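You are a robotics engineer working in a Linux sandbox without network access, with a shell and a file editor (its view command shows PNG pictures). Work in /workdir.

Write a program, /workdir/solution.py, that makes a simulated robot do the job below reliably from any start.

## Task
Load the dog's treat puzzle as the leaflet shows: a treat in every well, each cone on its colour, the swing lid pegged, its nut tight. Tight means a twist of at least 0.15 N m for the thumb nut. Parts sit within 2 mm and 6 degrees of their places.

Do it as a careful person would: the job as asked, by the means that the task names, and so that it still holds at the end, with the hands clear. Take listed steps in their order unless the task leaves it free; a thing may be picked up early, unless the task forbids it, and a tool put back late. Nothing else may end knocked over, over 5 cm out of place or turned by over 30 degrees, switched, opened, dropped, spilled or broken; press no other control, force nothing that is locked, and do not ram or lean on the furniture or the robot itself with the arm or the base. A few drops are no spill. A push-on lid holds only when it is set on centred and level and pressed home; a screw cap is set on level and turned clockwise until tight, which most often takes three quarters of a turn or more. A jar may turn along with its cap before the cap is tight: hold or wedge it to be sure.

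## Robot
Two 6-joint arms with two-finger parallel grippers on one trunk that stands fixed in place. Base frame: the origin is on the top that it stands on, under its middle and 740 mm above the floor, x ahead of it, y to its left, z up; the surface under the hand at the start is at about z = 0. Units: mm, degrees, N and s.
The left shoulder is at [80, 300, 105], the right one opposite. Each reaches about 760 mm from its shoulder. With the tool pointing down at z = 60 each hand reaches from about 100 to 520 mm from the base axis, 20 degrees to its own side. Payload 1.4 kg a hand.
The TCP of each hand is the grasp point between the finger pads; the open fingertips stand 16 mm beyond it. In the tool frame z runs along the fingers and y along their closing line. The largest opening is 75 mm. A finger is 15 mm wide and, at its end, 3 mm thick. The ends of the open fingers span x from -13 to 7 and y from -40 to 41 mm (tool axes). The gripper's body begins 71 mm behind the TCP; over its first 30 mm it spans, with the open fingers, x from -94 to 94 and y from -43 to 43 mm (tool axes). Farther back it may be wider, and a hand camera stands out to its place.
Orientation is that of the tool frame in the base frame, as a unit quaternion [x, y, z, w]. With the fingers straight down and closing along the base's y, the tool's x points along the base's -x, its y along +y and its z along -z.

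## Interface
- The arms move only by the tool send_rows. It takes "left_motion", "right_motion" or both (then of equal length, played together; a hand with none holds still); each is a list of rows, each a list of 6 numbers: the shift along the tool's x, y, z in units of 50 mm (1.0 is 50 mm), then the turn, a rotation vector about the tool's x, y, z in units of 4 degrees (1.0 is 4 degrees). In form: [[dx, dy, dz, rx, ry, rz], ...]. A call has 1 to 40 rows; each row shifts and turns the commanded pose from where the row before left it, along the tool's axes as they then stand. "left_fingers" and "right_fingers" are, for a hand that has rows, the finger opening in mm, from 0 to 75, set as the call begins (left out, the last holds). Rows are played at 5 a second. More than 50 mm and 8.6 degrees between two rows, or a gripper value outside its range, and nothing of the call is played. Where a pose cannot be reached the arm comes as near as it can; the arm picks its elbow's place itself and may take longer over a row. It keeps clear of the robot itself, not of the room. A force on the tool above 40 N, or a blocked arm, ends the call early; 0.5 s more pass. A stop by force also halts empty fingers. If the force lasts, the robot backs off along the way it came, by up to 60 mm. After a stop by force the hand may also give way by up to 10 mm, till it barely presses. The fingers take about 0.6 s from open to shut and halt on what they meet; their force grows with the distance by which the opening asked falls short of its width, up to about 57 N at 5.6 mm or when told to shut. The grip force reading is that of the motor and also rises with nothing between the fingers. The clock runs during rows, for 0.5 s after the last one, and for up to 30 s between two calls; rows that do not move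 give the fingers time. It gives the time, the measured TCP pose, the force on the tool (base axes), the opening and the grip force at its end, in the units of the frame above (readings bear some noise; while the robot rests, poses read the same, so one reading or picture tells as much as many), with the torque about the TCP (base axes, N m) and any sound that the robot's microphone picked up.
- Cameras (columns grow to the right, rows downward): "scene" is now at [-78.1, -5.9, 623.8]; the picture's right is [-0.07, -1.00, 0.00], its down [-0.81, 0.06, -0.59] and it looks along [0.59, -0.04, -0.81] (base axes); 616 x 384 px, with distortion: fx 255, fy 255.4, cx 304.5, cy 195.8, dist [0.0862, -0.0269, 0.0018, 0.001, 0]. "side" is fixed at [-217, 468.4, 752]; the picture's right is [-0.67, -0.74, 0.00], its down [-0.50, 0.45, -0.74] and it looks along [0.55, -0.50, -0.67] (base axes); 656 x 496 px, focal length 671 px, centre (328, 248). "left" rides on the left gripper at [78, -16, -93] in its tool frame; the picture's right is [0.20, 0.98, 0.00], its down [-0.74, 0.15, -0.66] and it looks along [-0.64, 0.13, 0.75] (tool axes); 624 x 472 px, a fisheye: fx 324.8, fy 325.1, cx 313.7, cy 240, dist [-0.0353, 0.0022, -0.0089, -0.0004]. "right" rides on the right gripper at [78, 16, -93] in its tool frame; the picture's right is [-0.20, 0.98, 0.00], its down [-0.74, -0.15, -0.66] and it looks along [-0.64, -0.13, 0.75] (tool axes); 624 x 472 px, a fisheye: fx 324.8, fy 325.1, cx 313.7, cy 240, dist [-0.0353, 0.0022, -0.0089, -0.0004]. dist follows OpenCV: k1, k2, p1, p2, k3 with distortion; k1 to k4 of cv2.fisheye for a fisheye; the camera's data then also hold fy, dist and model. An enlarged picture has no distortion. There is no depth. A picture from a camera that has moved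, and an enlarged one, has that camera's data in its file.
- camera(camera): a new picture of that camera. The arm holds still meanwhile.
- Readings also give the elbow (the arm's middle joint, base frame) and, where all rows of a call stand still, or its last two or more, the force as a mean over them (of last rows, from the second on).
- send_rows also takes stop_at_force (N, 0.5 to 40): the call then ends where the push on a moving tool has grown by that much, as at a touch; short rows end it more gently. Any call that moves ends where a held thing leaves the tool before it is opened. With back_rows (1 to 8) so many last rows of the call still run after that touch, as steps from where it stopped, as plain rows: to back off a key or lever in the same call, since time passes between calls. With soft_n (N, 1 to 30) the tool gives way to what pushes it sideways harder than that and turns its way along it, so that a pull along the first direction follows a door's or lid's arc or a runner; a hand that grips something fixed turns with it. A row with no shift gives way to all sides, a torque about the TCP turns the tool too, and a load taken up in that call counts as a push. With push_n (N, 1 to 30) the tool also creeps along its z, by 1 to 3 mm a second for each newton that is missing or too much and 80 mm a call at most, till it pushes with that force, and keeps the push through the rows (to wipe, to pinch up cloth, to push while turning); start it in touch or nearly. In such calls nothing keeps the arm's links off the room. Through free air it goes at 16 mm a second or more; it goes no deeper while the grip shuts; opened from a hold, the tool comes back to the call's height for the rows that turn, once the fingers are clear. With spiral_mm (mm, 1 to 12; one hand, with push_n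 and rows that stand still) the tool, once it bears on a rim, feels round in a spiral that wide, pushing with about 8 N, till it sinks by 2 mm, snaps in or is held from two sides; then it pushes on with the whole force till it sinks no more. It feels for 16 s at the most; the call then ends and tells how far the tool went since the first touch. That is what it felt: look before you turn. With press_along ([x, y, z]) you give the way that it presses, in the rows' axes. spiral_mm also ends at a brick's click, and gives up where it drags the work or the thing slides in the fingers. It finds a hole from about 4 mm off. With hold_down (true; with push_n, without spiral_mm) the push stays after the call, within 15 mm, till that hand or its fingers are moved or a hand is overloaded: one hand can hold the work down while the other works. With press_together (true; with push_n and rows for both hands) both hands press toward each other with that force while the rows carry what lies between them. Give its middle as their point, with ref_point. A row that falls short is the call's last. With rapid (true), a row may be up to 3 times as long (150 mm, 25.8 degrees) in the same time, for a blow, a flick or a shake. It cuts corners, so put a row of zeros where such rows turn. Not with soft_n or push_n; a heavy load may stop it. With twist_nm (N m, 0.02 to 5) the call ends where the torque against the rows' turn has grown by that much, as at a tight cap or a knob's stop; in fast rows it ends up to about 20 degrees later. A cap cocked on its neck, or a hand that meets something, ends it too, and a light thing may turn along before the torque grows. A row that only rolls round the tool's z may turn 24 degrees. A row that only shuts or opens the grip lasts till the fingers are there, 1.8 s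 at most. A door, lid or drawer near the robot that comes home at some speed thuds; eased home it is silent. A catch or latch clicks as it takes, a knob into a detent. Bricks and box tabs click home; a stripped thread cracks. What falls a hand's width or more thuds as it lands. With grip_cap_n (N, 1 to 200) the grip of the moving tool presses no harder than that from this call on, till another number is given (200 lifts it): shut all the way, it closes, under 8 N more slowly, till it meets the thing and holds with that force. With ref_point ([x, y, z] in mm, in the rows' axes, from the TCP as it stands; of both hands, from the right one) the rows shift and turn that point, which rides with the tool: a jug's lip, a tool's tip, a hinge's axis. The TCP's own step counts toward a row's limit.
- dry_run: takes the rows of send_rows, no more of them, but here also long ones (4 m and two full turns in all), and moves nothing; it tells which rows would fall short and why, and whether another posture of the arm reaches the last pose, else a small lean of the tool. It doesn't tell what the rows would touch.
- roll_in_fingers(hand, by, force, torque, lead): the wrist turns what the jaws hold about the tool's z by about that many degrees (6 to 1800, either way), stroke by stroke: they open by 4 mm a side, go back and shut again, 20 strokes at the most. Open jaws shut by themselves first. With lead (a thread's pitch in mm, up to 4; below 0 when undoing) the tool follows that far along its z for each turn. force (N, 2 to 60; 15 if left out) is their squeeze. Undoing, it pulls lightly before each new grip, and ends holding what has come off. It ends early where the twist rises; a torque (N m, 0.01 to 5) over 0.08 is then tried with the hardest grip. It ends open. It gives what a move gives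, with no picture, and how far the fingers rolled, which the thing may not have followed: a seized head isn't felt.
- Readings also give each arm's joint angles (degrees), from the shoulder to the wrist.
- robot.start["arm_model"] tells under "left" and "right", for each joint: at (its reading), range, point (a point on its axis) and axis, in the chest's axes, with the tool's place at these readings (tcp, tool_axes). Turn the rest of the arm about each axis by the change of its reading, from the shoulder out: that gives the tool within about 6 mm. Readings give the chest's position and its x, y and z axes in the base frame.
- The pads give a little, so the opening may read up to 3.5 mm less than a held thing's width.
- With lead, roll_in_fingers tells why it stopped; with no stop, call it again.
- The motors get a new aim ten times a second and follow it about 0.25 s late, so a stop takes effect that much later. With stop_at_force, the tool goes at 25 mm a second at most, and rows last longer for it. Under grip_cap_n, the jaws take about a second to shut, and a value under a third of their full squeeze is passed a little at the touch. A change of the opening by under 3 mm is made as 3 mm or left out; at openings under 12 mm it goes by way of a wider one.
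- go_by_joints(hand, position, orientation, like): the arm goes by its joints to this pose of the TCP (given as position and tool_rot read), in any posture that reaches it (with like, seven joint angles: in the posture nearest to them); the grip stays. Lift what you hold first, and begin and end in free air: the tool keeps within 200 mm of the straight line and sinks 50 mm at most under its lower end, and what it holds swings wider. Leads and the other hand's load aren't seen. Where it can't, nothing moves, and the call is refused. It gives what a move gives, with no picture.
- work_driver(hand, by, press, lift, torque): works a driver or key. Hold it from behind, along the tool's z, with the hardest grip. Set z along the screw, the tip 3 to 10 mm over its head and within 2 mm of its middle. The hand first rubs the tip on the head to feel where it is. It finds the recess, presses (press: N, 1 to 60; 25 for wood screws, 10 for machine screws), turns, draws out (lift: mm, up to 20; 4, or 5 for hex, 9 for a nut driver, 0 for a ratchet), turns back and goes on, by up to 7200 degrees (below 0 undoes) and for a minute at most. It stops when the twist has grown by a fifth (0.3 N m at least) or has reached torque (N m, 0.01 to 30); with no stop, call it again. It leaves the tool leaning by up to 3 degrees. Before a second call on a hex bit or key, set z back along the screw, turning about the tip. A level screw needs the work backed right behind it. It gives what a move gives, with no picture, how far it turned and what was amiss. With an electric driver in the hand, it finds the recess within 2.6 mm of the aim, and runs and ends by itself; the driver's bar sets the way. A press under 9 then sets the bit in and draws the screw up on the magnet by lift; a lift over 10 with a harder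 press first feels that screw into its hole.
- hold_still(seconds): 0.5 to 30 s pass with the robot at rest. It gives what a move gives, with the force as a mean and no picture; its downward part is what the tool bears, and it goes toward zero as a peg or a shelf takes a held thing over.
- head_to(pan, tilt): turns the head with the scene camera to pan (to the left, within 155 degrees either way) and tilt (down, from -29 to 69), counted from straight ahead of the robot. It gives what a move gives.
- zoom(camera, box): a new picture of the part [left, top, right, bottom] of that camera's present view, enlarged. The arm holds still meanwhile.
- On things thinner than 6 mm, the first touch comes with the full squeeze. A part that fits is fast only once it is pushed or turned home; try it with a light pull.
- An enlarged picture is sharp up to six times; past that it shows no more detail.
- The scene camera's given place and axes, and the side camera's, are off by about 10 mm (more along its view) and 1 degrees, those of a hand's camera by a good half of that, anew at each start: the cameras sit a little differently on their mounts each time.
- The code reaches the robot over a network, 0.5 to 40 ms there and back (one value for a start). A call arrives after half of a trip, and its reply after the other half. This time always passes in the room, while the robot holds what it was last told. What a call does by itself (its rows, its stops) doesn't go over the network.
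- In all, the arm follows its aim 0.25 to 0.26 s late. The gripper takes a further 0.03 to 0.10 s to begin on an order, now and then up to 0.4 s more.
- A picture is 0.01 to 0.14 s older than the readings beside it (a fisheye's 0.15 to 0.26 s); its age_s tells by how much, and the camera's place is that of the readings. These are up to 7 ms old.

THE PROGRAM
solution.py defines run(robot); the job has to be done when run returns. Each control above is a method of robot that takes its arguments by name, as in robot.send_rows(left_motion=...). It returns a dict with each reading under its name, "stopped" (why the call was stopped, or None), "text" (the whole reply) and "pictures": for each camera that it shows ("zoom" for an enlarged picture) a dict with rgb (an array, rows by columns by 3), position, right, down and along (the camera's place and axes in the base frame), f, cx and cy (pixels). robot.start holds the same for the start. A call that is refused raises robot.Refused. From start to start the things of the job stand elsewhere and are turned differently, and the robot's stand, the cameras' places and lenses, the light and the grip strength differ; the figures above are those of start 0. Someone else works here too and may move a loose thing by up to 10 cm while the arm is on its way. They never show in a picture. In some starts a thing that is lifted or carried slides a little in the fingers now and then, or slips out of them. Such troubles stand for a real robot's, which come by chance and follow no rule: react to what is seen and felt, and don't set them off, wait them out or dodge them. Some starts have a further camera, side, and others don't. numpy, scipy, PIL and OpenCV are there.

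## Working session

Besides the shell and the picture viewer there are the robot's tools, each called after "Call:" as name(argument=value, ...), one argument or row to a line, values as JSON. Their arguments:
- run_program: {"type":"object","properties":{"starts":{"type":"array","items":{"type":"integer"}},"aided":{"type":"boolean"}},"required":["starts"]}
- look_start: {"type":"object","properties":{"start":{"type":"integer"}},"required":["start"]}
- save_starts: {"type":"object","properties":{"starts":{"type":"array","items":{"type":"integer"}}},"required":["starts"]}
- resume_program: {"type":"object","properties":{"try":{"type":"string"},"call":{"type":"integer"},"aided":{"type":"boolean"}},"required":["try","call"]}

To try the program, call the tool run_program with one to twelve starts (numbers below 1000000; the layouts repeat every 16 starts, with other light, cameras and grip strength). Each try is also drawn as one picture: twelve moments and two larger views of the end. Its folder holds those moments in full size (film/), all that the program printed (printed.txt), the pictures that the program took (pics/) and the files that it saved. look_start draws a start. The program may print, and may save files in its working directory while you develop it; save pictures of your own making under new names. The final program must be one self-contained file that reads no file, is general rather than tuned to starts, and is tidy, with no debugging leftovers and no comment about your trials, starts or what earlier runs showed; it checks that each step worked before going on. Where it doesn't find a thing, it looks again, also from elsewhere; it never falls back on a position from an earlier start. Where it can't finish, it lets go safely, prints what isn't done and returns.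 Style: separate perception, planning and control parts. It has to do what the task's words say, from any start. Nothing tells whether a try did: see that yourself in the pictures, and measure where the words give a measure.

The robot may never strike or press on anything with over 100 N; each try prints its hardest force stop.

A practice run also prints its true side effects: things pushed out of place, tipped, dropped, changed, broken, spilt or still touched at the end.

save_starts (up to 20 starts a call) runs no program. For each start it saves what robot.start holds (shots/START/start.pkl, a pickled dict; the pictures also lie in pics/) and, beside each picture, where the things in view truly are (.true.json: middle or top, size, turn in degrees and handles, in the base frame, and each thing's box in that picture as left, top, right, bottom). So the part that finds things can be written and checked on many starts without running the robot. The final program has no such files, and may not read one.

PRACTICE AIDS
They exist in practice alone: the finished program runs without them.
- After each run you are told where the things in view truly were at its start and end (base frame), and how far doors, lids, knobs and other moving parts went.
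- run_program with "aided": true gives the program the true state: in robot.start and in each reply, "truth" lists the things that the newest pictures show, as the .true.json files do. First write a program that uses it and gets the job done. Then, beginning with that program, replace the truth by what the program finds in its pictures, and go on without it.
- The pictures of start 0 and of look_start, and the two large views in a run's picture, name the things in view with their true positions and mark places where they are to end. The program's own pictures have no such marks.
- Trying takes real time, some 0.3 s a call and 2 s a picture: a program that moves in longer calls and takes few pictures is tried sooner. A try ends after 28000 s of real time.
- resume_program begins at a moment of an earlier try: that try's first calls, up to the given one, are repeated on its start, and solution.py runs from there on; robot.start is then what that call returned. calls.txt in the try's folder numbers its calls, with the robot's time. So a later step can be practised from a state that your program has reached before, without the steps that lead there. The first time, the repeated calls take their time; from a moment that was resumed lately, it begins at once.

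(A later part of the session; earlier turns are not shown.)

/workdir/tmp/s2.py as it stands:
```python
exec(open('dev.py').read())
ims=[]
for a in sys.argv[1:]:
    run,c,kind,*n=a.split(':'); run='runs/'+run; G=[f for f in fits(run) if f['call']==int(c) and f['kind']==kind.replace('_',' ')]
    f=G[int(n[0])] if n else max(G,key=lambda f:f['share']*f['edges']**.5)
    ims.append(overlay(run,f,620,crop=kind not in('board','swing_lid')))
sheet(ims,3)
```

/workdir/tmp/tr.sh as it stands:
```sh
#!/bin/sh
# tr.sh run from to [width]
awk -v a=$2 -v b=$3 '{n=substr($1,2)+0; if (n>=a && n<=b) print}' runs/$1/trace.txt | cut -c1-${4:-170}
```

Call:
run_program(
  starts=[55,56,58,61,63,48,49,50,51,52,53,54],
)

```text
start 55: the program ran to its end; ended at 1145 s after 659 calls; force stops 0; side effects: none; picture: runs/035_start55/film.png
truly, at the start (base frame, mm): puzzle board middle [297.0, -55.0, 33.0], turned 7.0 degrees; round dog treat middle [275.0, 365.0, 12.0], turned -90.0 degrees; round dog treat middle [272.0, 142.0, 8.0], turned -140.0 degrees; round dog treat middle [224.0, 141.0, 8.0], turned -61.0 degrees; round dog treat middle [320.0, 179.0, 12.0], turned -55.0 degrees; round dog treat middle [453.0, 351.0, 12.0], turned -57.0 degrees; red hiding cone middle [334.0, 351.0, 24.0], turned 140.0 degrees; yellow hiding cone middle [432.0, 282.0, 24.0], turned 76.0 degrees; green hiding cone middle [446.0, 189.0, 24.0], turned -129.0 degrees; swing lid middle [410.0, -305.0, 10.0], turned -90.0 degrees; spacer ring middle [340.0, -225.0, 9.0], turned -90.0 degrees; locking peg middle [305.0, -325.0, 25.0], turned -90.0 degrees; locking peg middle [305.0, -387.0, 25.0], turned -90.0 degrees; thumb nut middle [142.0, -218.0, 11.0], turned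 -105.0 degrees; treat puzzle parts tray middle [350.0, 285.0, 6.0], turned -90.0 degrees; treat puzzle parts tray middle [350.0, -305.0, 9.0], turned -90.0 degrees
truly, at the end (base frame, mm): puzzle board middle [297.0, -55.0, 33.0], turned 7.0 degrees; round dog treat middle [340.0, -13.0, 17.0], turned 155.0 degrees; round dog treat middle [227.0, -104.0, 17.0], turned -33.0 degrees; round dog treat middle [245.0, -24.0, 17.0], turned -44.0 degrees; round dog treat middle [302.0, -95.0, 17.0], turned 81.0 degrees; red hiding cone middle [228.0, -105.0, 45.0], turned 153.0 degrees; yellow hiding cone middle [302.0, -94.0, 45.0], turned 144.0 degrees; green hiding cone middle [377.0, -85.0, 45.0], turned 155.0 degrees; swing lid middle [293.0, -19.0, 38.0], turned 7.0 degrees; spacer ring middle [292.0, -19.0, 48.0], turned -128.0 degrees; locking peg middle [204.0, -30.0, 40.0], turned -51.0 degrees; locking peg middle [382.0, -7.0, 40.0], turned -125.0 degrees; thumb nut middle [293.0, -19.0, 63.0], turned -88.0 degrees; teal t-shirt middle [184.0, 596.0, 46.0], its own corners (two of the hem, then the upper outer ends) [[141.0, 498.0, 2.0], [160.0, 530.0, 1.0], [224.0, 500.0, 30.0], [209.0, 500.0, 4.0]], the middle of its top edge [205.0, 655.0, 79.0], 13% lying open; treat puzzle parts tray middle [350.0, -305.0, 9.0], turned -90.0 degrees; treat puzzle parts tray middle [350.0, 285.0, 6.0], turned -90.0 degrees
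The puzzle is loaded.

start 56: the program ran to its end; ended at 1180 s after 871 calls; force stops 0; side effects: none; picture: runs/035_start56/film.png
truly, at the start (base frame, mm): puzzle board middle [239.0, -91.0, 33.0], turned -162.0 degrees; round dog treat middle [291.0, 235.0, 12.0], turned 11.0 degrees; round dog treat middle [78.0, 159.0, 8.0], turned 65.0 degrees; round dog treat middle [9.0, 224.0, 8.0], turned -172.0 degrees; round dog treat middle [433.0, 192.0, 8.0], turned -158.0 degrees; round dog treat middle [288.0, 195.0, 12.0], turned -90.0 degrees; red hiding cone middle [385.0, 306.0, 24.0], turned 71.0 degrees; yellow hiding cone middle [355.0, 199.0, 24.0], turned -158.0 degrees; green hiding cone middle [246.0, 148.0, 24.0], turned 90.0 degrees; swing lid middle [360.0, -355.0, 10.0], turned -90.0 degrees; spacer ring middle [290.0, -275.0, 9.0], turned -90.0 degrees; locking peg middle [255.0, -375.0, 25.0], turned -90.0 degrees; locking peg middle [255.0, -437.0, 25.0], turned -90.0 degrees; thumb nut middle [200.0, -334.0, 15.0], turned 99.0 degrees; treat puzzle parts tray middle [300.0, 235.0, 6.0], turned -90.0 degrees; treat puzzle parts tray middle [300.0, -355.0, 9.0], turned -90.0 degrees
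truly, at the end (base frame, mm): puzzle board middle [239.0, -91.0, 33.0], turned -162.0 degrees; round dog treat middle [298.0, -29.0, 17.0], turned -92.0 degrees; round dog treat middle [155.0, -75.0, 17.0], turned 34.0 degrees; round dog treat middle [9.0, 224.0, 8.0], turned -172.0 degrees; round dog treat middle [203.0, -140.0, 17.0], turned -126.0 degrees; round dog treat middle [226.0, -52.0, 17.0], turned -146.0 degrees; red hiding cone middle [385.0, 306.0, 24.0], turned 71.0 degrees; yellow hiding cone middle [355.0, 199.0, 24.0], turned -159.0 degrees; green hiding cone middle [246.0, 148.0, 24.0], turned 90.0 degrees; swing lid middle [360.0, -355.0, 10.0], turned -90.0 degrees; spacer ring middle [290.0, -275.0, 9.0], turned -90.0 degrees; locking peg middle [255.0, -375.0, 25.0], turned -90.0 degrees; locking peg middle [255.0, -437.0, 25.0], turned -90.0 degrees; thumb nut middle [200.0, -334.0, 15.0], turned 99.0 degrees; teal t-shirt middle [134.0, 546.0, 46.0], its own corners (two of the hem, then the upper outer ends) [[91.0, 448.0, 2.0], [110.0, 480.0, 1.0], [174.0, 450.0, 30.0], [159.0, 450.0, 4.0]], the middle of its top edge [155.0, 605.0, 79.0], 13% lying open; treat puzzle parts tray middle [300.0, -355.0, 9.0], turned -90.0 degrees
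Giving up: the left arm has no way to take the treat.
Not done: treat not in its place, swing lid not in its place, peg not in its place, peg not in its place, spacer not in its place, thumb nut not in its place, red cone not in its place, yellow cone not in its place, green cone not in its place.

start 58: the program ran to its end; ended at 1335 s after 773 calls; force stops 0; side effects: none; picture: runs/035_start58/film.png
truly, at the start (base frame, mm): puzzle board middle [354.0, 47.0, 33.0], turned -172.0 degrees; round dog treat middle [259.0, 490.0, 12.0], turned -156.0 degrees; round dog treat middle [182.0, 404.0, 8.0], turned -118.0 degrees; round dog treat middle [265.0, 394.0, 12.0], turned -117.0 degrees; round dog treat middle [306.0, 471.0, 12.0], turned 50.0 degrees; round dog treat middle [485.0, 416.0, 8.0], turned -56.0 degrees; red hiding cone middle [445.0, 483.0, 24.0], turned -173.0 degrees; yellow hiding cone middle [342.0, 290.0, 24.0], turned -19.0 degrees; green hiding cone middle [428.0, 277.0, 24.0], turned 64.0 degrees; swing lid middle [421.0, -210.0, 10.0], turned -95.0 degrees; spacer ring middle [359.0, -124.0, 9.0], turned -95.0 degrees; locking peg middle [315.0, -220.0, 25.0], turned -95.0 degrees; locking peg middle [310.0, -282.0, 25.0], turned -95.0 degrees; thumb nut middle [117.0, -120.0, 11.0], turned -165.0 degrees; treat puzzle parts tray middle [362.0, -205.0, 9.0], turned -95.0 degrees; teal t-shirt middle [184.0, 696.0, 46.0], its own corners (two of the hem, then the upper outer ends) [[141.0, 598.0, 2.0], [160.0, 630.0, 1.0], [224.0, 600.0, 30.0], [209.0, 600.0, 4.0]], the middle of its top edge [205.0, 755.0, 79.0], 13% lying open
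truly, at the end (base frame, mm): puzzle board middle [354.0, 47.0, 33.0], turned -173.0 degrees; round dog treat middle [424.0, 96.0, 17.0], turned 4.0 degrees; round dog treat middle [275.0, 79.0, 17.0], turned 133.0 degrees; round dog treat middle [310.0, 5.0, 17.0], turned -130.0 degrees; round dog treat middle [349.0, 87.0, 17.0], turned -52.0 degrees; round dog treat middle [406.0, 16.0, 17.0], turned -97.0 degrees; red hiding cone middle [424.0, 95.0, 45.0], turned 14.0 degrees; yellow hiding cone middle [349.0, 87.0, 45.0], turned -122.0 degrees; green hiding cone middle [276.0, 77.0, 45.0], turned 101.0 degrees; swing lid middle [358.0, 11.0, 38.0], turned -173.0 degrees; spacer ring middle [358.0, 11.0, 48.0], turned 22.0 degrees; locking peg middle [448.0, 21.0, 40.0], turned 6.0 degrees; locking peg middle [269.0, 0.0, 40.0], turned -7.0 degrees; thumb nut middle [359.0, 11.0, 63.0], turned -142.0 degrees; teal t-shirt middle [184.0, 696.0, 46.0], its own corners (two of the hem, then the upper outer ends) [[141.0, 598.0, 2.0], [160.0, 630.0, 1.0], [224.0, 600.0, 30.0], [209.0, 600.0, 4.0]], the middle of its top edge [205.0, 755.0, 79.0], 13% lying open; treat puzzle parts tray middle [350.0, 385.0, 6.0], turned -90.0 degrees
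The puzzle is loaded.

start 61: the program ran to its end; ended at 1524 s after 906 calls; force stops 0; side effects: none; picture: runs/035_start61/film.png
truly, at the start (base frame, mm): puzzle board middle [346.0, -93.0, 33.0], turned -17.0 degrees; round dog treat middle [336.0, 176.0, 12.0], turned 2.0 degrees; round dog treat middle [264.0, 134.0, 12.0], turned 77.0 degrees; round dog treat middle [167.0, 89.0, 8.0], turned 18.0 degrees; round dog treat middle [342.0, 235.0, 12.0], turned -159.0 degrees; round dog treat middle [379.0, 142.0, 12.0], turned 136.0 degrees; red hiding cone middle [368.0, 337.0, 24.0], turned -113.0 degrees; yellow hiding cone middle [421.0, 222.0, 24.0], turned -56.0 degrees; green hiding cone middle [438.0, 154.0, 24.0], turned -10.0 degrees; swing lid middle [422.0, -355.0, 10.0], turned -92.0 degrees; spacer ring middle [355.0, -273.0, 9.0], turned -92.0 degrees; locking peg middle [317.0, -372.0, 25.0], turned -92.0 degrees; locking peg middle [315.0, -434.0, 25.0], turned -92.0 degrees; thumb nut middle [147.0, -270.0, 11.0], turned -151.0 degrees; treat puzzle parts tray middle [350.0, 235.0, 6.0], turned -90.0 degrees; treat puzzle parts tray middle [362.0, -353.0, 9.0], turned -92.0 degrees
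truly, at the end (base frame, mm): puzzle board middle [346.0, -93.0, 33.0], turned -17.0 degrees; round dog treat middle [402.0, -71.0, 17.0], turned -43.0 degrees; round dog treat middle [310.0, -45.0, 17.0], turned 8.0 degrees; round dog treat middle [263.0, -110.0, 17.0], turned -17.0 degrees; round dog treat middle [334.0, -131.0, 17.0], turned -85.0 degrees; round dog treat middle [406.0, -153.0, 17.0], turned 84.0 degrees; red hiding cone middle [262.0, -109.0, 45.0], turned -136.0 degrees; yellow hiding cone middle [334.0, -131.0, 45.0], turned -124.0 degrees; green hiding cone middle [406.0, -152.0, 45.0], turned -88.0 degrees; swing lid middle [356.0, -58.0, 38.0], turned -17.0 degrees; spacer ring middle [356.0, -58.0, 48.0], turned -139.0 degrees; locking peg middle [270.0, -32.0, 40.0], turned -62.0 degrees; locking peg middle [442.0, -84.0, 40.0], turned -135.0 degrees; thumb nut middle [356.0, -58.0, 63.0], turned 160.0 degrees; teal t-shirt middle [184.0, 546.0, 46.0], its own corners (two of the hem, then the upper outer ends) [[141.0, 448.0, 2.0], [160.0, 480.0, 1.0], [224.0, 450.0, 30.0], [209.0, 450.0, 4.0]], the middle of its top edge [205.0, 605.0, 79.0], 13% lying open; treat puzzle parts tray middle [362.0, -353.0, 9.0], turned -92.0 degrees
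The puzzle is loaded.

start 63: the program ran to its end; ended at 1148 s after 701 calls; force stops 0; side effects: none; picture: runs/035_start63/film.png
truly, at the start (base frame, mm): puzzle board middle [305.0, 11.0, 33.0], turned 93.0 degrees; round dog treat middle [353.0, 340.0, 12.0], turned -176.0 degrees; round dog treat middle [126.0, 350.0, 8.0], turned 57.0 degrees; round dog treat middle [133.0, 249.0, 8.0], turned 159.0 degrees; round dog treat middle [339.0, 395.0, 12.0], turned 65.0 degrees; round dog treat middle [365.0, 276.0, 12.0], turned -70.0 degrees; red hiding cone middle [426.0, 387.0, 24.0], turned -81.0 degrees; yellow hiding cone middle [426.0, 301.0, 24.0], turned -110.0 degrees; green hiding cone middle [451.0, 209.0, 24.0], turned 37.0 degrees; swing lid middle [419.0, -296.0, 10.0], turned -89.0 degrees; spacer ring middle [348.0, -217.0, 9.0], turned -89.0 degrees; locking peg middle [314.0, -318.0, 25.0], turned -89.0 degrees; locking peg middle [316.0, -380.0, 25.0], turned -89.0 degrees; thumb nut middle [171.0, -217.0, 11.0], turned 32.0 degrees; treat puzzle parts tray middle [359.0, 285.0, 6.0], turned -88.0 degrees; treat puzzle parts tray middle [359.0, -297.0, 9.0], turned -89.0 degrees
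truly, at the end (base frame, mm): puzzle board middle [305.0, 11.0, 33.0], turned 93.0 degrees; round dog treat middle [265.0, 58.0, 17.0], turned 130.0 degrees; round dog treat middle [348.0, -62.0, 17.0], turned -177.0 degrees; round dog treat middle [344.0, 13.0, 17.0], turned 1.0 degrees; round dog treat middle [271.0, -40.0, 17.0], turned 141.0 degrees; round dog treat middle [340.0, 88.0, 17.0], turned -119.0 degrees; red hiding cone middle [349.0, -62.0, 45.0], turned -100.0 degrees; yellow hiding cone middle [345.0, 12.0, 45.0], turned -93.0 degrees; green hiding cone middle [341.0, 88.0, 45.0], turned -26.0 degrees; swing lid middle [269.0, 9.0, 38.0], turned -87.0 degrees; spacer ring middle [269.0, 9.0, 48.0], turned -48.0 degrees; locking peg middle [264.0, 99.0, 40.0], turned -130.0 degrees; locking peg middle [273.0, -81.0, 40.0], turned -24.0 degrees; thumb nut middle [269.0, 9.0, 63.0], turned 44.0 degrees; teal t-shirt middle [184.0, 597.0, 45.0], its own corners (two of the hem, then the upper outer ends) [[141.0, 498.0, 2.0], [160.0, 530.0, 1.0], [224.0, 500.0, 30.0], [209.0, 500.0, 4.0]], the middle of its top edge [206.0, 658.0, 77.0], 13% lying open; treat puzzle parts tray middle [359.0, -297.0, 9.0], turned -89.0 degrees
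The puzzle is loaded.

start 48: the program ran to its end; ended at 1284 s after 750 calls; force stops 0; side effects: none; picture: runs/035_start48/film.png
truly, at the start (base frame, mm): puzzle board middle [373.0, -61.0, 33.0], turned 75.0 degrees; round dog treat middle [276.0, 318.0, 12.0], turned -85.0 degrees; round dog treat middle [176.0, 90.0, 8.0], turned 75.0 degrees; round dog treat middle [258.0, 191.0, 12.0], turned 173.0 degrees; round dog treat middle [347.0, 158.0, 12.0], turned -3.0 degrees; round dog treat middle [353.0, 327.0, 12.0], turned 6.0 degrees; red hiding cone middle [412.0, 329.0, 24.0], turned -85.0 degrees; yellow hiding cone middle [367.0, 262.0, 24.0], turned -87.0 degrees; green hiding cone middle [444.0, 267.0, 24.0], turned -180.0 degrees; swing lid middle [404.0, -368.0, 10.0], turned -96.0 degrees; spacer ring middle [343.0, -281.0, 9.0], turned -96.0 degrees; locking peg middle [297.0, -377.0, 25.0], turned -96.0 degrees; locking peg middle [290.0, -438.0, 25.0], turned -96.0 degrees; thumb nut middle [263.0, -272.0, 15.0], turned 110.0 degrees; treat puzzle parts tray middle [357.0, 244.0, 6.0], turned -85.0 degrees; treat puzzle parts tray middle [344.0, -362.0, 9.0], turned -96.0 degrees
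truly, at the end (base frame, mm): puzzle board middle [373.0, -61.0, 33.0], turned 75.0 degrees; round dog treat middle [431.0, 1.0, 17.0], turned 124.0 degrees; round dog treat middle [391.0, -144.0, 17.0], turned 26.0 degrees; round dog treat middle [411.0, -71.0, 17.0], turned 31.0 degrees; round dog treat middle [326.0, -98.0, 17.0], turned 86.0 degrees; round dog treat middle [350.0, -5.0, 17.0], turned 29.0 degrees; red hiding cone middle [392.0, -143.0, 45.0], turned 168.0 degrees; yellow hiding cone middle [412.0, -72.0, 45.0], turned 137.0 degrees; green hiding cone middle [431.0, 1.0, 45.0], turned -151.0 degrees; swing lid middle [338.0, -51.0, 38.0], turned 75.0 degrees; spacer ring middle [338.0, -52.0, 48.0], turned -50.0 degrees; locking peg middle [363.0, 36.0, 40.0], turned -139.0 degrees; locking peg middle [315.0, -138.0, 40.0], turned -33.0 degrees; thumb nut middle [338.0, -51.0, 63.0], turned 116.0 degrees; teal t-shirt middle [184.0, 546.0, 46.0], its own corners (two of the hem, then the upper outer ends) [[141.0, 448.0, 2.0], [160.0, 480.0, 1.0], [224.0, 450.0, 30.0], [209.0, 450.0, 4.0]], the middle of its top edge [205.0, 605.0, 79.0], 13% lying open; treat puzzle parts tray middle [344.0, -362.0, 9.0], turned -96.0 degrees
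The puzzle is loaded.

start 49: the program ran to its end; ended at 1282 s after 739 calls; force stops 0; side effects: none; picture: runs/035_start49/film.png
truly, at the start (base frame, mm): puzzle board middle [381.0, 82.0, 33.0], turned -78.0 degrees; round dog treat middle [322.0, 294.0, 12.0], turned -38.0 degrees; round dog treat middle [151.0, 400.0, 8.0], turned 131.0 degrees; round dog treat middle [273.0, 345.0, 12.0], turned 125.0 degrees; round dog treat middle [279.0, 498.0, 12.0], turned 88.0 degrees; round dog treat middle [352.0, 487.0, 12.0], turned 90.0 degrees; red hiding cone middle [336.0, 366.0, 24.0], turned 128.0 degrees; yellow hiding cone middle [431.0, 393.0, 24.0], turned 112.0 degrees; green hiding cone middle [412.0, 305.0, 24.0], turned -90.0 degrees; swing lid middle [418.0, -207.0, 10.0], turned -90.0 degrees; spacer ring middle [348.0, -127.0, 9.0], turned -90.0 degrees; locking peg middle [313.0, -226.0, 25.0], turned -90.0 degrees; locking peg middle [313.0, -288.0, 25.0], turned -90.0 degrees; thumb nut middle [222.0, -210.0, 13.0], turned -130.0 degrees; treat puzzle parts tray middle [350.0, 385.0, 6.0], turned -90.0 degrees; treat puzzle parts tray middle [358.0, -207.0, 9.0], turned -90.0 degrees
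truly, at the end (base frame, mm): puzzle board middle [381.0, 82.0, 33.0], turned -78.0 degrees; round dog treat middle [342.0, 74.0, 17.0], turned -44.0 degrees; round dog treat middle [426.0, 43.0, 17.0], turned -104.0 degrees; round dog treat middle [325.0, 147.0, 17.0], turned 83.0 degrees; round dog treat middle [356.0, 0.0, 17.0], turned 24.0 degrees; round dog treat middle [406.0, 137.0, 17.0], turned -67.0 degrees; red hiding cone middle [326.0, 148.0, 45.0], turned 84.0 degrees; yellow hiding cone middle [343.0, 74.0, 45.0], turned 89.0 degrees; green hiding cone middle [358.0, 0.0, 45.0], turned -49.0 degrees; swing lid middle [417.0, 90.0, 38.0], turned -78.0 degrees; spacer ring middle [416.0, 89.0, 48.0], turned 77.0 degrees; locking peg middle [398.0, 177.0, 40.0], turned -65.0 degrees; locking peg middle [436.0, 2.0, 40.0], turned -19.0 degrees; thumb nut middle [417.0, 90.0, 63.0], turned 96.0 degrees; teal t-shirt middle [184.0, 696.0, 46.0], its own corners (two of the hem, then the upper outer ends) [[141.0, 598.0, 2.0], [160.0, 630.0, 1.0], [224.0, 600.0, 30.0], [209.0, 600.0, 4.0]], the middle of its top edge [205.0, 755.0, 79.0], 13% lying open; treat puzzle parts tray middle [350.0, 385.0, 6.0], turned -90.0 degrees
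The puzzle is loaded.

start 50: the program ran to its end; ended at 1432 s after 859 calls; force stops 0; side effects: none; picture: runs/035_start50/film.png
truly, at the start (base frame, mm): puzzle board middle [366.0, -10.0, 33.0], turned 101.0 degrees; round dog treat middle [441.0, 381.0, 12.0], turned -88.0 degrees; round dog treat middle [220.0, 348.0, 8.0], turned -95.0 degrees; round dog treat middle [254.0, 173.0, 12.0], turned -127.0 degrees; round dog treat middle [290.0, 239.0, 12.0], turned -58.0 degrees; round dog treat middle [433.0, 182.0, 12.0], turned 166.0 degrees; red hiding cone middle [346.0, 377.0, 24.0], turned -17.0 degrees; yellow hiding cone middle [402.0, 277.0, 24.0], turned 112.0 degrees; green hiding cone middle [365.0, 179.0, 24.0], turned -33.0 degrees; swing lid middle [408.0, -311.0, 10.0], turned -90.0 degrees; spacer ring middle [338.0, -230.0, 9.0], turned -90.0 degrees; locking peg middle [302.0, -330.0, 25.0], turned -90.0 degrees; locking peg middle [302.0, -392.0, 25.0], turned -90.0 degrees; thumb nut middle [153.0, -168.0, 11.0], turned -159.0 degrees; treat puzzle parts tray middle [351.0, 279.0, 6.0], turned -92.0 degrees; treat puzzle parts tray middle [348.0, -310.0, 9.0], turned -90.0 degrees
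truly, at the end (base frame, mm): puzzle board middle [365.0, -9.0, 33.0], turned 101.0 degrees; round dog treat middle [338.0, -64.0, 17.0], turned -113.0 degrees; round dog treat middle [418.0, -75.0, 17.0], turned -8.0 degrees; round dog treat middle [404.0, -2.0, 17.0], turned -174.0 degrees; round dog treat middle [320.0, 31.0, 17.0], turned -91.0 degrees; round dog treat middle [389.0, 72.0, 17.0], turned 158.0 degrees; red hiding cone middle [418.0, -75.0, 45.0], turned -105.0 degrees; yellow hiding cone middle [404.0, -2.0, 45.0], turned -24.0 degrees; green hiding cone middle [389.0, 71.0, 45.0], turned -45.0 degrees; swing lid middle [330.0, -17.0, 38.0], turned 101.0 degrees; spacer ring middle [330.0, -17.0, 48.0], turned -138.0 degrees; locking peg middle [347.0, -104.0, 40.0], turned -45.0 degrees; locking peg middle [312.0, 71.0, 40.0], turned -121.0 degrees; thumb nut middle [330.0, -16.0, 63.0], turned -130.0 degrees; teal t-shirt middle [184.0, 596.0, 46.0], its own corners (two of the hem, then the upper outer ends) [[141.0, 498.0, 2.0], [160.0, 530.0, 1.0], [224.0, 500.0, 30.0], [209.0, 500.0, 4.0]], the middle of its top edge [205.0, 655.0, 79.0], 13% lying open; treat puzzle parts tray middle [348.0, -310.0, 9.0], turned -90.0 degrees
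The puzzle is loaded.

start 51: the program ran to its end; ended at 1280 s after 717 calls; force stops 0; side effects: none; picture: runs/035_start51/film.png
truly, at the start (base frame, mm): puzzle board middle [370.0, 92.0, 33.0], turned -90.0 degrees; round dog treat middle [314.0, 455.0, 12.0], turned 101.0 degrees; round dog treat middle [175.0, 371.0, 8.0], turned 159.0 degrees; round dog treat middle [215.0, 431.0, 8.0], turned 146.0 degrees; round dog treat middle [318.0, 394.0, 12.0], turned 158.0 degrees; round dog treat middle [344.0, 327.0, 12.0], turned 167.0 degrees; red hiding cone middle [389.0, 493.0, 24.0], turned 4.0 degrees; yellow hiding cone middle [395.0, 423.0, 24.0], turned -128.0 degrees; green hiding cone middle [445.0, 290.0, 24.0], turned -13.0 degrees; swing lid middle [414.0, -181.0, 10.0], turned -89.0 degrees; spacer ring middle [343.0, -103.0, 9.0], turned -89.0 degrees; locking peg middle [310.0, -203.0, 25.0], turned -89.0 degrees; locking peg middle [311.0, -265.0, 25.0], turned -89.0 degrees; thumb nut middle [202.0, -60.0, 11.0], turned -51.0 degrees; treat puzzle parts tray middle [354.0, -182.0, 9.0], turned -89.0 degrees; teal t-shirt middle [184.0, 696.0, 46.0], its own corners (two of the hem, then the upper outer ends) [[141.0, 598.0, 2.0], [160.0, 630.0, 1.0], [224.0, 600.0, 30.0], [209.0, 600.0, 4.0]], the middle of its top edge [205.0, 755.0, 79.0], 13% lying open
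truly, at the end (base frame, mm): puzzle board middle [370.0, 92.0, 33.0], turned -90.0 degrees; round dog treat middle [329.0, 17.0, 17.0], turned 68.0 degrees; round dog treat middle [406.0, 45.0, 17.0], turned -61.0 degrees; round dog treat middle [330.0, 167.0, 17.0], turned 117.0 degrees; round dog treat middle [329.0, 92.0, 17.0], turned 127.0 degrees; round dog treat middle [406.0, 140.0, 17.0], turned 70.0 degrees; red hiding cone middle [329.0, 168.0, 45.0], turned -40.0 degrees; yellow hiding cone middle [330.0, 92.0, 45.0], turned -138.0 degrees; green hiding cone middle [331.0, 17.0, 45.0], turned 2.0 degrees; swing lid middle [406.0, 93.0, 38.0], turned -90.0 degrees; spacer ring middle [406.0, 93.0, 48.0], turned -42.0 degrees; locking peg middle [405.0, 183.0, 40.0], turned -82.0 degrees; locking peg middle [407.0, 3.0, 40.0], turned -34.0 degrees; thumb nut middle [406.0, 93.0, 63.0], turned -146.0 degrees; teal t-shirt middle [184.0, 696.0, 46.0], its own corners (two of the hem, then the upper outer ends) [[141.0, 598.0, 2.0], [160.0, 630.0, 1.0], [224.0, 600.0, 30.0], [209.0, 600.0, 4.0]], the middle of its top edge [205.0, 755.0, 79.0], 13% lying open; treat puzzle parts tray middle [350.0, 385.0, 6.0], turned -90.0 degrees
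The puzzle is loaded.

start 52: the program ran to its end; ended at 974 s after 603 calls; force stops 0; side effects: none; picture: runs/035_start52/film.png
truly, at the start (base frame, mm): puzzle board middle [295.0, -14.0, 33.0], turned 70.0 degrees; round dog treat middle [356.0, 380.0, 12.0], turned -156.0 degrees; round dog treat middle [109.0, 181.0, 8.0], turned -32.0 degrees; round dog treat middle [214.0, 352.0, 8.0], turned -99.0 degrees; round dog treat middle [397.0, 179.0, 12.0], turned 108.0 degrees; round dog treat middle [358.0, 283.0, 12.0], turned -87.0 degrees; red hiding cone middle [449.0, 394.0, 25.0], turned 92.0 degrees; yellow hiding cone middle [428.0, 272.0, 24.0], turned 57.0 degrees; green hiding cone middle [293.0, 195.0, 24.0], turned 27.0 degrees; swing lid middle [399.0, -316.0, 10.0], turned -94.0 degrees; spacer ring middle [334.0, -232.0, 9.0], turned -94.0 degrees; locking peg middle [293.0, -330.0, 25.0], turned -94.0 degrees; locking peg middle [289.0, -392.0, 25.0], turned -94.0 degrees; thumb nut middle [194.0, -296.0, 11.0], turned -65.0 degrees; treat puzzle parts tray middle [350.0, 285.0, 6.0], turned -90.0 degrees; treat puzzle parts tray middle [339.0, -313.0, 9.0], turned -94.0 degrees
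truly, at the end (base frame, mm): puzzle board middle [295.0, -14.0, 33.0], turned 69.0 degrees; round dog treat middle [359.0, 42.0, 17.0], turned 100.0 degrees; round dog treat middle [278.0, 44.0, 17.0], turned -55.0 degrees; round dog treat middle [306.0, -99.0, 17.0], turned -44.0 degrees; round dog treat middle [331.0, -28.0, 17.0], turned 157.0 degrees; round dog treat middle [244.0, -47.0, 17.0], turned -122.0 degrees; red hiding cone middle [306.0, -99.0, 45.0], turned 65.0 degrees; yellow hiding cone middle [332.0, -29.0, 45.0], turned 23.0 degrees; green hiding cone middle [358.0, 42.0, 45.0], turned -48.0 degrees; swing lid middle [261.0, -2.0, 38.0], turned -111.0 degrees; spacer ring middle [261.0, -2.0, 48.0], turned -100.0 degrees; locking peg middle [293.0, 82.0, 40.0], turned -142.0 degrees; locking peg middle [230.0, -86.0, 40.0], turned -21.0 degrees; thumb nut middle [261.0, -2.0, 63.0], turned 20.0 degrees; teal t-shirt middle [184.0, 596.0, 46.0], its own corners (two of the hem, then the upper outer ends) [[141.0, 498.0, 2.0], [160.0, 530.0, 1.0], [224.0, 500.0, 30.0], [209.0, 500.0, 4.0]], the middle of its top edge [205.0, 655.0, 79.0], 13% lying open; treat puzzle parts tray middle [339.0, -313.0, 9.0], turned -94.0 degrees
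The puzzle is loaded.

start 53: the program ran to its end; ended at 988 s after 613 calls; force stops 0; side effects: none; picture: runs/035_start53/film.png
truly, at the start (base frame, mm): puzzle board middle [281.0, -54.0, 33.0], turned -175.0 degrees; round dog treat middle [417.0, 345.0, 12.0], turned 96.0 degrees; round dog treat middle [202.0, 86.0, 8.0], turned -40.0 degrees; round dog treat middle [107.0, 99.0, 8.0], turned -34.0 degrees; round dog treat middle [315.0, 133.0, 12.0], turned 162.0 degrees; round dog treat middle [348.0, 213.0, 12.0], turned 70.0 degrees; red hiding cone middle [363.0, 332.0, 24.0], turned -10.0 degrees; yellow hiding cone middle [441.0, 255.0, 24.0], turned 44.0 degrees; green hiding cone middle [392.0, 126.0, 24.0], turned -63.0 degrees; swing lid middle [402.0, -351.0, 10.0], turned -93.0 degrees; spacer ring middle [336.0, -268.0, 9.0], turned -93.0 degrees; locking peg middle [296.0, -366.0, 25.0], turned -93.0 degrees; locking peg middle [293.0, -428.0, 25.0], turned -93.0 degrees; thumb nut middle [279.0, -244.0, 15.0], turned 163.0 degrees; treat puzzle parts tray middle [350.0, 235.0, 6.0], turned -90.0 degrees; treat puzzle parts tray middle [342.0, -348.0, 9.0], turned -93.0 degrees
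truly, at the end (base frame, mm): puzzle board middle [281.0, -54.0, 33.0], turned -175.0 degrees; round dog treat middle [332.0, -86.0, 17.0], turned 55.0 degrees; round dog treat middle [202.0, -20.0, 17.0], turned -54.0 degrees; round dog treat middle [277.0, -14.0, 17.0], turned -34.0 degrees; round dog treat middle [235.0, -94.0, 17.0], turned -172.0 degrees; round dog treat middle [352.0, -8.0, 17.0], turned -28.0 degrees; red hiding cone middle [352.0, -8.0, 45.0], turned -88.0 degrees; yellow hiding cone middle [277.0, -15.0, 45.0], turned -21.0 degrees; green hiding cone middle [203.0, -21.0, 45.0], turned -46.0 degrees; swing lid middle [283.0, -90.0, 38.0], turned 5.0 degrees; spacer ring middle [283.0, -90.0, 48.0], turned -65.0 degrees; locking peg middle [194.0, -98.0, 40.0], turned -25.0 degrees; locking peg middle [374.0, -82.0, 40.0], turned 6.0 degrees; thumb nut middle [284.0, -90.0, 63.0], turned 137.0 degrees; teal t-shirt middle [184.0, 546.0, 46.0], its own corners (two of the hem, then the upper outer ends) [[141.0, 448.0, 2.0], [160.0, 480.0, 1.0], [224.0, 450.0, 30.0], [209.0, 450.0, 4.0]], the middle of its top edge [205.0, 605.0, 79.0], 13% lying open; treat puzzle parts tray middle [342.0, -348.0, 9.0], turned -93.0 degrees
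The puzzle is loaded.

start 54: the program ran to its end; ended at 1328 s after 873 calls; force stops 0; side effects: none; picture: runs/035_start54/film.png
truly, at the start (base frame, mm): puzzle board middle [338.0, -79.0, 33.0], turned 173.0 degrees; round dog treat middle [258.0, 350.0, 12.0], turned 137.0 degrees; round dog treat middle [267.0, 218.0, 12.0], turned -128.0 degrees; round dog treat middle [172.0, 82.0, 8.0], turned -90.0 degrees; round dog treat middle [299.0, 267.0, 12.0], turned -82.0 degrees; round dog treat middle [317.0, 187.0, 12.0], turned 78.0 degrees; red hiding cone middle [373.0, 349.0, 24.0], turned -23.0 degrees; yellow hiding cone middle [421.0, 223.0, 24.0], turned -162.0 degrees; green hiding cone middle [418.0, 138.0, 24.0], turned -146.0 degrees; swing lid middle [410.0, -355.0, 10.0], turned -90.0 degrees; spacer ring middle [340.0, -275.0, 9.0], turned -90.0 degrees; locking peg middle [305.0, -375.0, 25.0], turned -90.0 degrees; locking peg middle [305.0, -437.0, 25.0], turned -90.0 degrees; thumb nut middle [138.0, -240.0, 11.0], turned -57.0 degrees; treat puzzle parts tray middle [353.0, 240.0, 6.0], turned -88.0 degrees; treat puzzle parts tray middle [350.0, -355.0, 9.0], turned -90.0 degrees
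truly, at the end (base frame, mm): puzzle board middle [338.0, -79.0, 33.0], turned 173.0 degrees; round dog treat middle [419.0, -50.0, 17.0], turned 23.0 degrees; round dog treat middle [382.0, -122.0, 17.0], turned 163.0 degrees; round dog treat middle [267.0, -32.0, 17.0], turned -116.0 degrees; round dog treat middle [343.0, -40.0, 17.0], turned -17.0 degrees; round dog treat middle [286.0, -110.0, 17.0], turned 160.0 degrees; red hiding cone middle [373.0, 349.0, 24.0], turned -23.0 degrees; yellow hiding cone middle [421.0, 223.0, 24.0], turned -162.0 degrees; green hiding cone middle [418.0, 138.0, 24.0], turned -146.0 degrees; swing lid middle [333.0, -115.0, 38.0], turned -7.0 degrees; spacer ring middle [333.0, -115.0, 48.0], turned -50.0 degrees; locking peg middle [244.0, -103.0, 40.0], turned -21.0 degrees; locking peg middle [424.0, -127.0, 40.0], turned -5.0 degrees; thumb nut middle [138.0, -240.0, 11.0], turned -57.0 degrees; teal t-shirt middle [189.0, 544.0, 41.0], its own corners (two of the hem, then the upper outer ends) [[140.0, 447.0, 2.0], [160.0, 480.0, 1.0], [233.0, 445.0, 29.0], [209.0, 443.0, 2.0]], the middle of its top edge [214.0, 606.0, 68.0], 13% lying open; treat puzzle parts tray middle [350.0, -355.0, 9.0], turned -90.0 degrees
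Giving up: the thumb nut is not where it was seen.
Not done: thumb nut not in its place, red cone not in its place, yellow cone not in its place, green cone not in its place.
```

```bash
cd /workdir; grep -c SETBACK runs/035_*/trace.txt; grep -n "SETBACK" runs/035_*/trace.txt | cut -c6-170
```

```text
runs/035_start48/trace.txt:0
runs/035_start49/trace.txt:1
runs/035_start50/trace.txt:4
runs/035_start51/trace.txt:0
runs/035_start52/trace.txt:1
runs/035_start53/trace.txt:1
runs/035_start54/trace.txt:8
runs/035_start55/trace.txt:1
runs/035_start56/trace.txt:12
runs/035_start58/trace.txt:4
runs/035_start61/trace.txt:4
runs/035_start63/trace.txt:1
035_start49/trace.txt:231:[453 748s] SETBACK the thumb nut is not where it was seen
035_start50/trace.txt:130:[245 376s] SETBACK the right arm was stopped: stopped in row 21 (right hand): the held thing left the tool; the commanded pose is now the m
035_start50/trace.txt:140:[267 398s] SETBACK the fingers met something beside the swing lid
035_start50/trace.txt:150:[291 423s] SETBACK the fingers met something beside the swing lid
035_start50/trace.txt:158:[350 504s] SETBACK the swing lid is not where it was seen
035_start52/trace.txt:296:[526 878s] SETBACK the yellow cone is not where it was seen
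035_start53/trace.txt:91:[166 247s] SETBACK the treat is not where it was seen
035_start54/trace.txt:235:[431 655s] SETBACK the right arm has no way to take the thumb nut
035_start54/trace.txt:245:[491 756s] SETBACK the thumb nut is not where it was seen
035_start54/trace.txt:253:[547 833s] SETBACK the right arm has no way to take the thumb nut
035_start54/trace.txt:261:[603 916s] SETBACK the right arm has no way to take the thumb nut
035_start54/trace.txt:269:[659 998s] SETBACK the right arm has no way to take the thumb nut
035_start54/trace.txt:277:[716 1089s] SETBACK the thumb nut is not where it was seen
035_start54/trace.txt:286:[815 1236s] SETBACK no thumb nut is in sight and in reach
035_start54/trace.txt:294:[872 1324s] SETBACK the thumb nut is not where it was seen
035_start55/trace.txt:215:[399 614s] SETBACK the right arm has no way to take the thumb nut
035_start56/trace.txt:134:[220 307s] SETBACK the left arm has no way to take the treat
035_start56/trace.txt:153:[247 322s] SETBACK the left arm has no way to take the treat
035_start56/trace.txt:175:[316 414s] SETBACK the left arm has no way to take the treat
035_start56/trace.txt:183:[371 498s] SETBACK the treat is not where it was seen
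035_start56/trace.txt:205:[441 586s] SETBACK the left arm has no way to take the treat
035_start56/trace.txt:213:[496 669s] SETBACK the treat is not where it was seen
035_start56/trace.txt:235:[566 758s] SETBACK the left arm has no way to take the treat
035_start56/trace.txt:243:[621 840s] SETBACK the treat is not where it was seen
035_start56/trace.txt:265:[691 928s] SETBACK the left arm has no way to take the treat
035_start56/trace.txt:273:[746 1005s] SETBACK the treat is not where it was seen
035_start56/trace.txt:281:[802 1091s] SETBACK the treat is not where it was seen
035_start56/trace.txt:302:[871 1179s] SETBACK the left arm has no way to take the treat
035_start58/trace.txt:114:[212 330s] SETBACK the left arm has no way to bring the treat to its place
035_start58/trace.txt:115:[214 331s] SETBACK the left arm has no way to bring the treat to its place
035_start58/trace.txt:116:[214 331s] SETBACK the left arm has no way to bring the treat to its place
035_start58/trace.txt:152:[278 414s] SETBACK the right arm was stopped: stopped in row 4 (right hand): the held thing left the tool; the commanded pose is now the me
035_start61/trace.txt:235:[427 667s] SETBACK the right arm has no way to take the thumb nut
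035_start61/trace.txt:241:[440 686s] SETBACK the right arm has no way to take the thumb nut
035_start61/trace.txt:249:[496 769s] SETBACK the right arm has no way to take the thumb nut
035_start61/trace.txt:257:[553 856s] SETBACK the thumb nut is not where it was seen
035_start63/trace.txt:218:[426 636s] SETBACK the thumb nut is not where it was seen
```

```bash
cd /workdir && grep -n "thumb nut" runs/035_start54/trace.txt | head -3 | cut -c1-100; tmp/tr.sh 035_start54 400 900 330 | grep -v "locate_board\|settle" | awk '/==== (left|right) thumb/{f=1} f' | head -70
```

```text
21:[62 115s] survey swing lid(419,-356|0.0) thumb nut(148,-242|0.0) treat(275,218|0.0) treat(181,81|
232:[428 648s] plan_move ==== right thumb nut from [ 147.7 -241.7    0. ] to (0.0, 36.0) cost 10.8
234:[431 655s] locate_resting thumb nut q=0.84/109/30 [ 0.2  0.2 -6.2 -2.7 -3.1 -0.6] at [ 146.2 -24
[428 648s] plan_move ==== right thumb nut from [ 147.7 -241.7    0. ] to (0.0, 36.0) cost 10.8
[429 648s] dry_run | every row is in reach
[431 655s] locate_resting thumb nut q=0.84/109/30 [ 0.2  0.2 -6.2 -2.7 -3.1 -0.6] at [ 146.2 -241.5   -6.2] lean 4
[431 655s] SETBACK the right arm has no way to take the thumb nut
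[441 664s] survey thumb nut(148,-242|0.0) yellow cone(430,222|0.0) green cone(426,137|0.0) red cone(381,349|0.0)
[441 664s] plan_move ==== right thumb nut from [ 147.7 -241.7    0. ] to (0.0, 36.0) cost 14.8
[442 664s] dry_run | every row is in reach
[444 675s] locate_resting thumb nut q=0.87/113/30 [  -1.1    1.    13.7  -99.2 -150.1    0. ] at [ 144.9 -240.3   13.7] lean 180
[487 744s] search thumb nut(145,-240|0.0|L179) yellow cone(430,222|0.0) green cone(426,137|0.0) red cone(381,349|0.0) peg(473,-167|2.2) spacer(391,-181|1.3) spacer(295,519|3.6|L89) spacer(378,-195|1.1) thumb nut(261,472|3.2|L89) spacer(238,461|3.8) peg(468,-121|1.7) spacer(233,-248|3.4|L89) spacer(228,-619|3.0) spacer(163,-671|3
[487 744s] plan_move ==== left thumb nut from [266.  462.4  18.5] to (0.0, 36.0) cost 31.0
[489 752s] dry_run | every row is in reach
[491 756s] locate_resting thumb nut NONE q=0.51/65/6  at False lean False
[491 756s] SETBACK the thumb nut is not where it was seen
[501 759s] survey thumb nut(148,-242|0.0) spacer(238,453|3.9) yellow cone(430,222|0.0) green cone(426,137|0.0) red cone(381,349|0.0)
[501 759s] plan_move ==== right thumb nut from [ 147.7 -241.8    0. ] to (0.0, 36.0) cost 18.9
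[544 828s] search thumb nut(148,-242|0.0) yellow cone(430,222|0.0) green cone(426,137|0.0) red cone(381,349|0.0) spacer(238,452|3.6) spacer(249,489|3.4|L89) peg(471,-166|1.8) spacer(391,-181|2.5) spacer(379,-198|1.5) peg(467,-120|1.4) spacer(150,-617|1.9) spacer(98,-640|3.8) spacer(88,-670|3.9) red cone(102,-601|3.6) spacer(309,
[544 828s] plan_move ==== right thumb nut from [ 147.7 -241.8    0. ] to (0.0, 36.0) cost 18.9
[545 828s] dry_run | every row is in reach
[547 833s] locate_resting thumb nut q=0.81/106/30 [-2.7  0.2 -9.9 -2.8  5.6  0.6] at [ 143.2 -240.8   -9.9] lean 6
[547 833s] SETBACK the right arm has no way to take the thumb nut
[557 841s] survey thumb nut(148,-242|0.0) spacer(238,452|4.0) thumb nut(122,608|2.0|L89) yellow cone(430,222|0.0) green cone(426,137|0.0) red cone(381,349|0.0)
[557 841s] plan_move ==== right thumb nut from [ 147.7 -241.7    0. ] to (0.0, 36.0) cost 22.6
[600 910s] search thumb nut(148,-242|0.0) thumb nut(122,608|2.0|L89) yellow cone(430,222|0.0) green cone(426,137|0.0) red cone(381,349|0.0) peg(473,-167|2.5) spacer(391,-181|2.1) spacer(378,-197|1.1) spacer(240,467|3.6|L89) peg(468,-120|1.4) spacer(233,-246|3.0|L89) red cone(102,-600|4.0)
[600 910s] plan_move ==== right thumb nut from [ 147.7 -241.7    0. ] to (0.0, 36.0) cost 22.6
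[601 910s] dry_run | every row is in reach
[603 916s] locate_resting thumb nut q=0.80/105/30 [ 1.4  1.8 -5.1  6.4 -8.4 -2.1] at [ 147.3 -239.3   -5.1] lean 11
[603 916s] SETBACK the right arm has no way to take the thumb nut
[613 924s] survey thumb nut(148,-242|0.0) spacer(238,452|3.9) thumb nut(122,608|1.9|L89) yellow cone(430,222|0.0) green cone(426,137|0.0) red cone(381,349|0.0)
[613 924s] plan_move ==== right thumb nut from [ 147.7 -241.7    0. ] to (0.0, 36.0) cost 26.8
[656 992s] search thumb nut(148,-242|0.0) spacer(238,452|3.9) thumb nut(122,608|1.9|L89) yellow cone(430,222|0.0) green cone(426,137|0.0) red cone(381,349|0.0) spacer(247,486|3.0|L89) peg(473,-168|2.0) spacer(391,-182|2.2) spacer(379,-197|2.2) spacer(302,557|3.8|L89) peg(468,-121|1.3) swing lid(314,-118|3.7) spacer(233,-247|3.7|
[656 992s] plan_move ==== right thumb nut from [ 147.7 -241.7    0. ] to (0.0, 36.0) cost 26.8
[657 992s] dry_run | every row is in reach
[659 998s] locate_resting thumb nut q=0.84/110/30 [ -1.6   1.8 -11.2   3.1   0.8   1.1] at [ 144.3 -239.   -11.2] lean 3
[659 998s] SETBACK the right arm has no way to take the thumb nut
[669 1006s] survey thumb nut(148,-242|0.0) spacer(238,452|3.9) thumb nut(122,608|1.9|L89) yellow cone(430,222|0.0) green cone(426,137|0.0) red cone(381,349|0.0)
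[669 1006s] plan_move ==== left thumb nut from [113.  613.3  18.5] to (0.0, 36.0) cost 26.9
[712 1075s] search thumb nut(148,-242|0.0) thumb nut(122,608|1.9|L89) yellow cone(430,222|0.0) green cone(426,137|0.0) red cone(381,349|0.0) peg(473,-169|2.8) spacer(391,-182|1.3) spacer(379,-199|1.5) spacer(241,467|3.5|L89) peg(470,-120|1.5) swing lid(315,-119|3.5) spacer(319,-624|3.1|L89) red cone(104,-602|4.0)
[712 1075s] plan_move ==== left thumb nut from [113.  613.3  18.5] to (0.0, 36.0) cost 26.9
[714 1084s] dry_run | every row is in reach
[716 1089s] locate_resting thumb nut NONE q=0.31/52/6  at False lean False
[716 1089s] SETBACK the thumb nut is not where it was seen
[726 1094s] survey thumb nut(148,-242|0.0) spacer(238,451|4.0) yellow cone(430,222|0.0) green cone(426,137|0.0) red cone(381,349|0.0)
[726 1094s] plan_move ==== right thumb nut from [ 147.6 -241.7    0. ] to (0.0, 36.0) cost 30.9
[769 1162s] search thumb nut(148,-242|0.0) yellow cone(430,222|0.0) green cone(426,137|0.0) red cone(381,349|0.0) peg(471,-166|1.4) spacer(379,-195|2.1) spacer(241,465|3.0|L89) peg(468,-120|1.5) swing lid(315,-118|3.5) spacer(152,-671|4.1) spacer(325,-633|4.1) red cone(102,-599|3.8) spacer(230,-270|3.8|L89)
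[769 1162s] plan_move ==== right thumb nut from [ 147.6 -241.7    0. ] to (0.0, 36.0) cost 30.9
[770 1162s] dry_run | every row is in reach
[772 1167s] locate_resting thumb nut q=0.81/97/30 [ -1.7   0.9  12.3  37.6 174.    0.6] at [ 143.5 -239.9   12.3] lean 178
[815 1236s] search thumb nut(144,-240|0.0|L177) yellow cone(430,222|0.0) green cone(426,137|0.0) red cone(381,349|0.0) peg(471,-166|1.4) spacer(241,465|3.0|L89) peg(468,-120|1.5) swing lid(315,-118|3.5) spacer(152,-671|4.1) spacer(325,-633|4.1) red cone(102,-599|3.8) spacer(230,-270|3.8|L89) spacer(392,-183|1.6) spacer(378,-197|
[815 1236s] SETBACK no thumb nut is in sight and in reach
[825 1242s] survey thumb nut(148,-242|0.0) spacer(238,451|4.0) thumb nut(120,606|1.5|L89) yellow cone(430,222|0.0) green cone(426,137|0.0) red cone(381,349|0.0)
[825 1242s] plan_move ==== left thumb nut from [109.5 606.1  18.5] to (0.0, 36.0) cost 30.2
[868 1311s] search thumb nut(148,-242|0.0) thumb nut(120,606|1.5|L89) yellow cone(430,222|0.0) green cone(426,137|0.0) red cone(381,349|0.0) peg(472,-166|1.8) spacer(392,-182|2.0) spacer(378,-198|1.2) spacer(241,466|2.9|L89) peg(469,-121|1.8) spacer(223,-618|3.6) spacer(148,-618|1.3) spacer(96,-639|3.5) spacer(84,-668|3.1) red c
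[868 1311s] plan_move ==== left thumb nut from [109.5 606.1  18.5] to (0.0, 36.0) cost 30.2
[870 1320s] dry_run | every row is in reach
[872 1324s] locate_resting thumb nut NONE q=0.39/43/6  at False lean False
[872 1324s] SETBACK the thumb nut is not where it was seen
```

```bash
cd /workdir && export PYTHONPATH=.:$PYTHONPATH; python3 tmp/s2.py 035_start54:431:thumb_nut 035_start54:444:thumb_nut 035_start54:547:thumb_nut 035_start54:659:thumb_nut 035_start54:491:thumb_nut 035_start54:716:thumb_nut; grep -n "^43[01] \|^44[34] " runs/035_start54/calls.txt
```

```text
430:430 654.9 s send_rows
431:431 654.9 s camera
443:443 674.6 s send_rows
444:444 674.6 s camera
```

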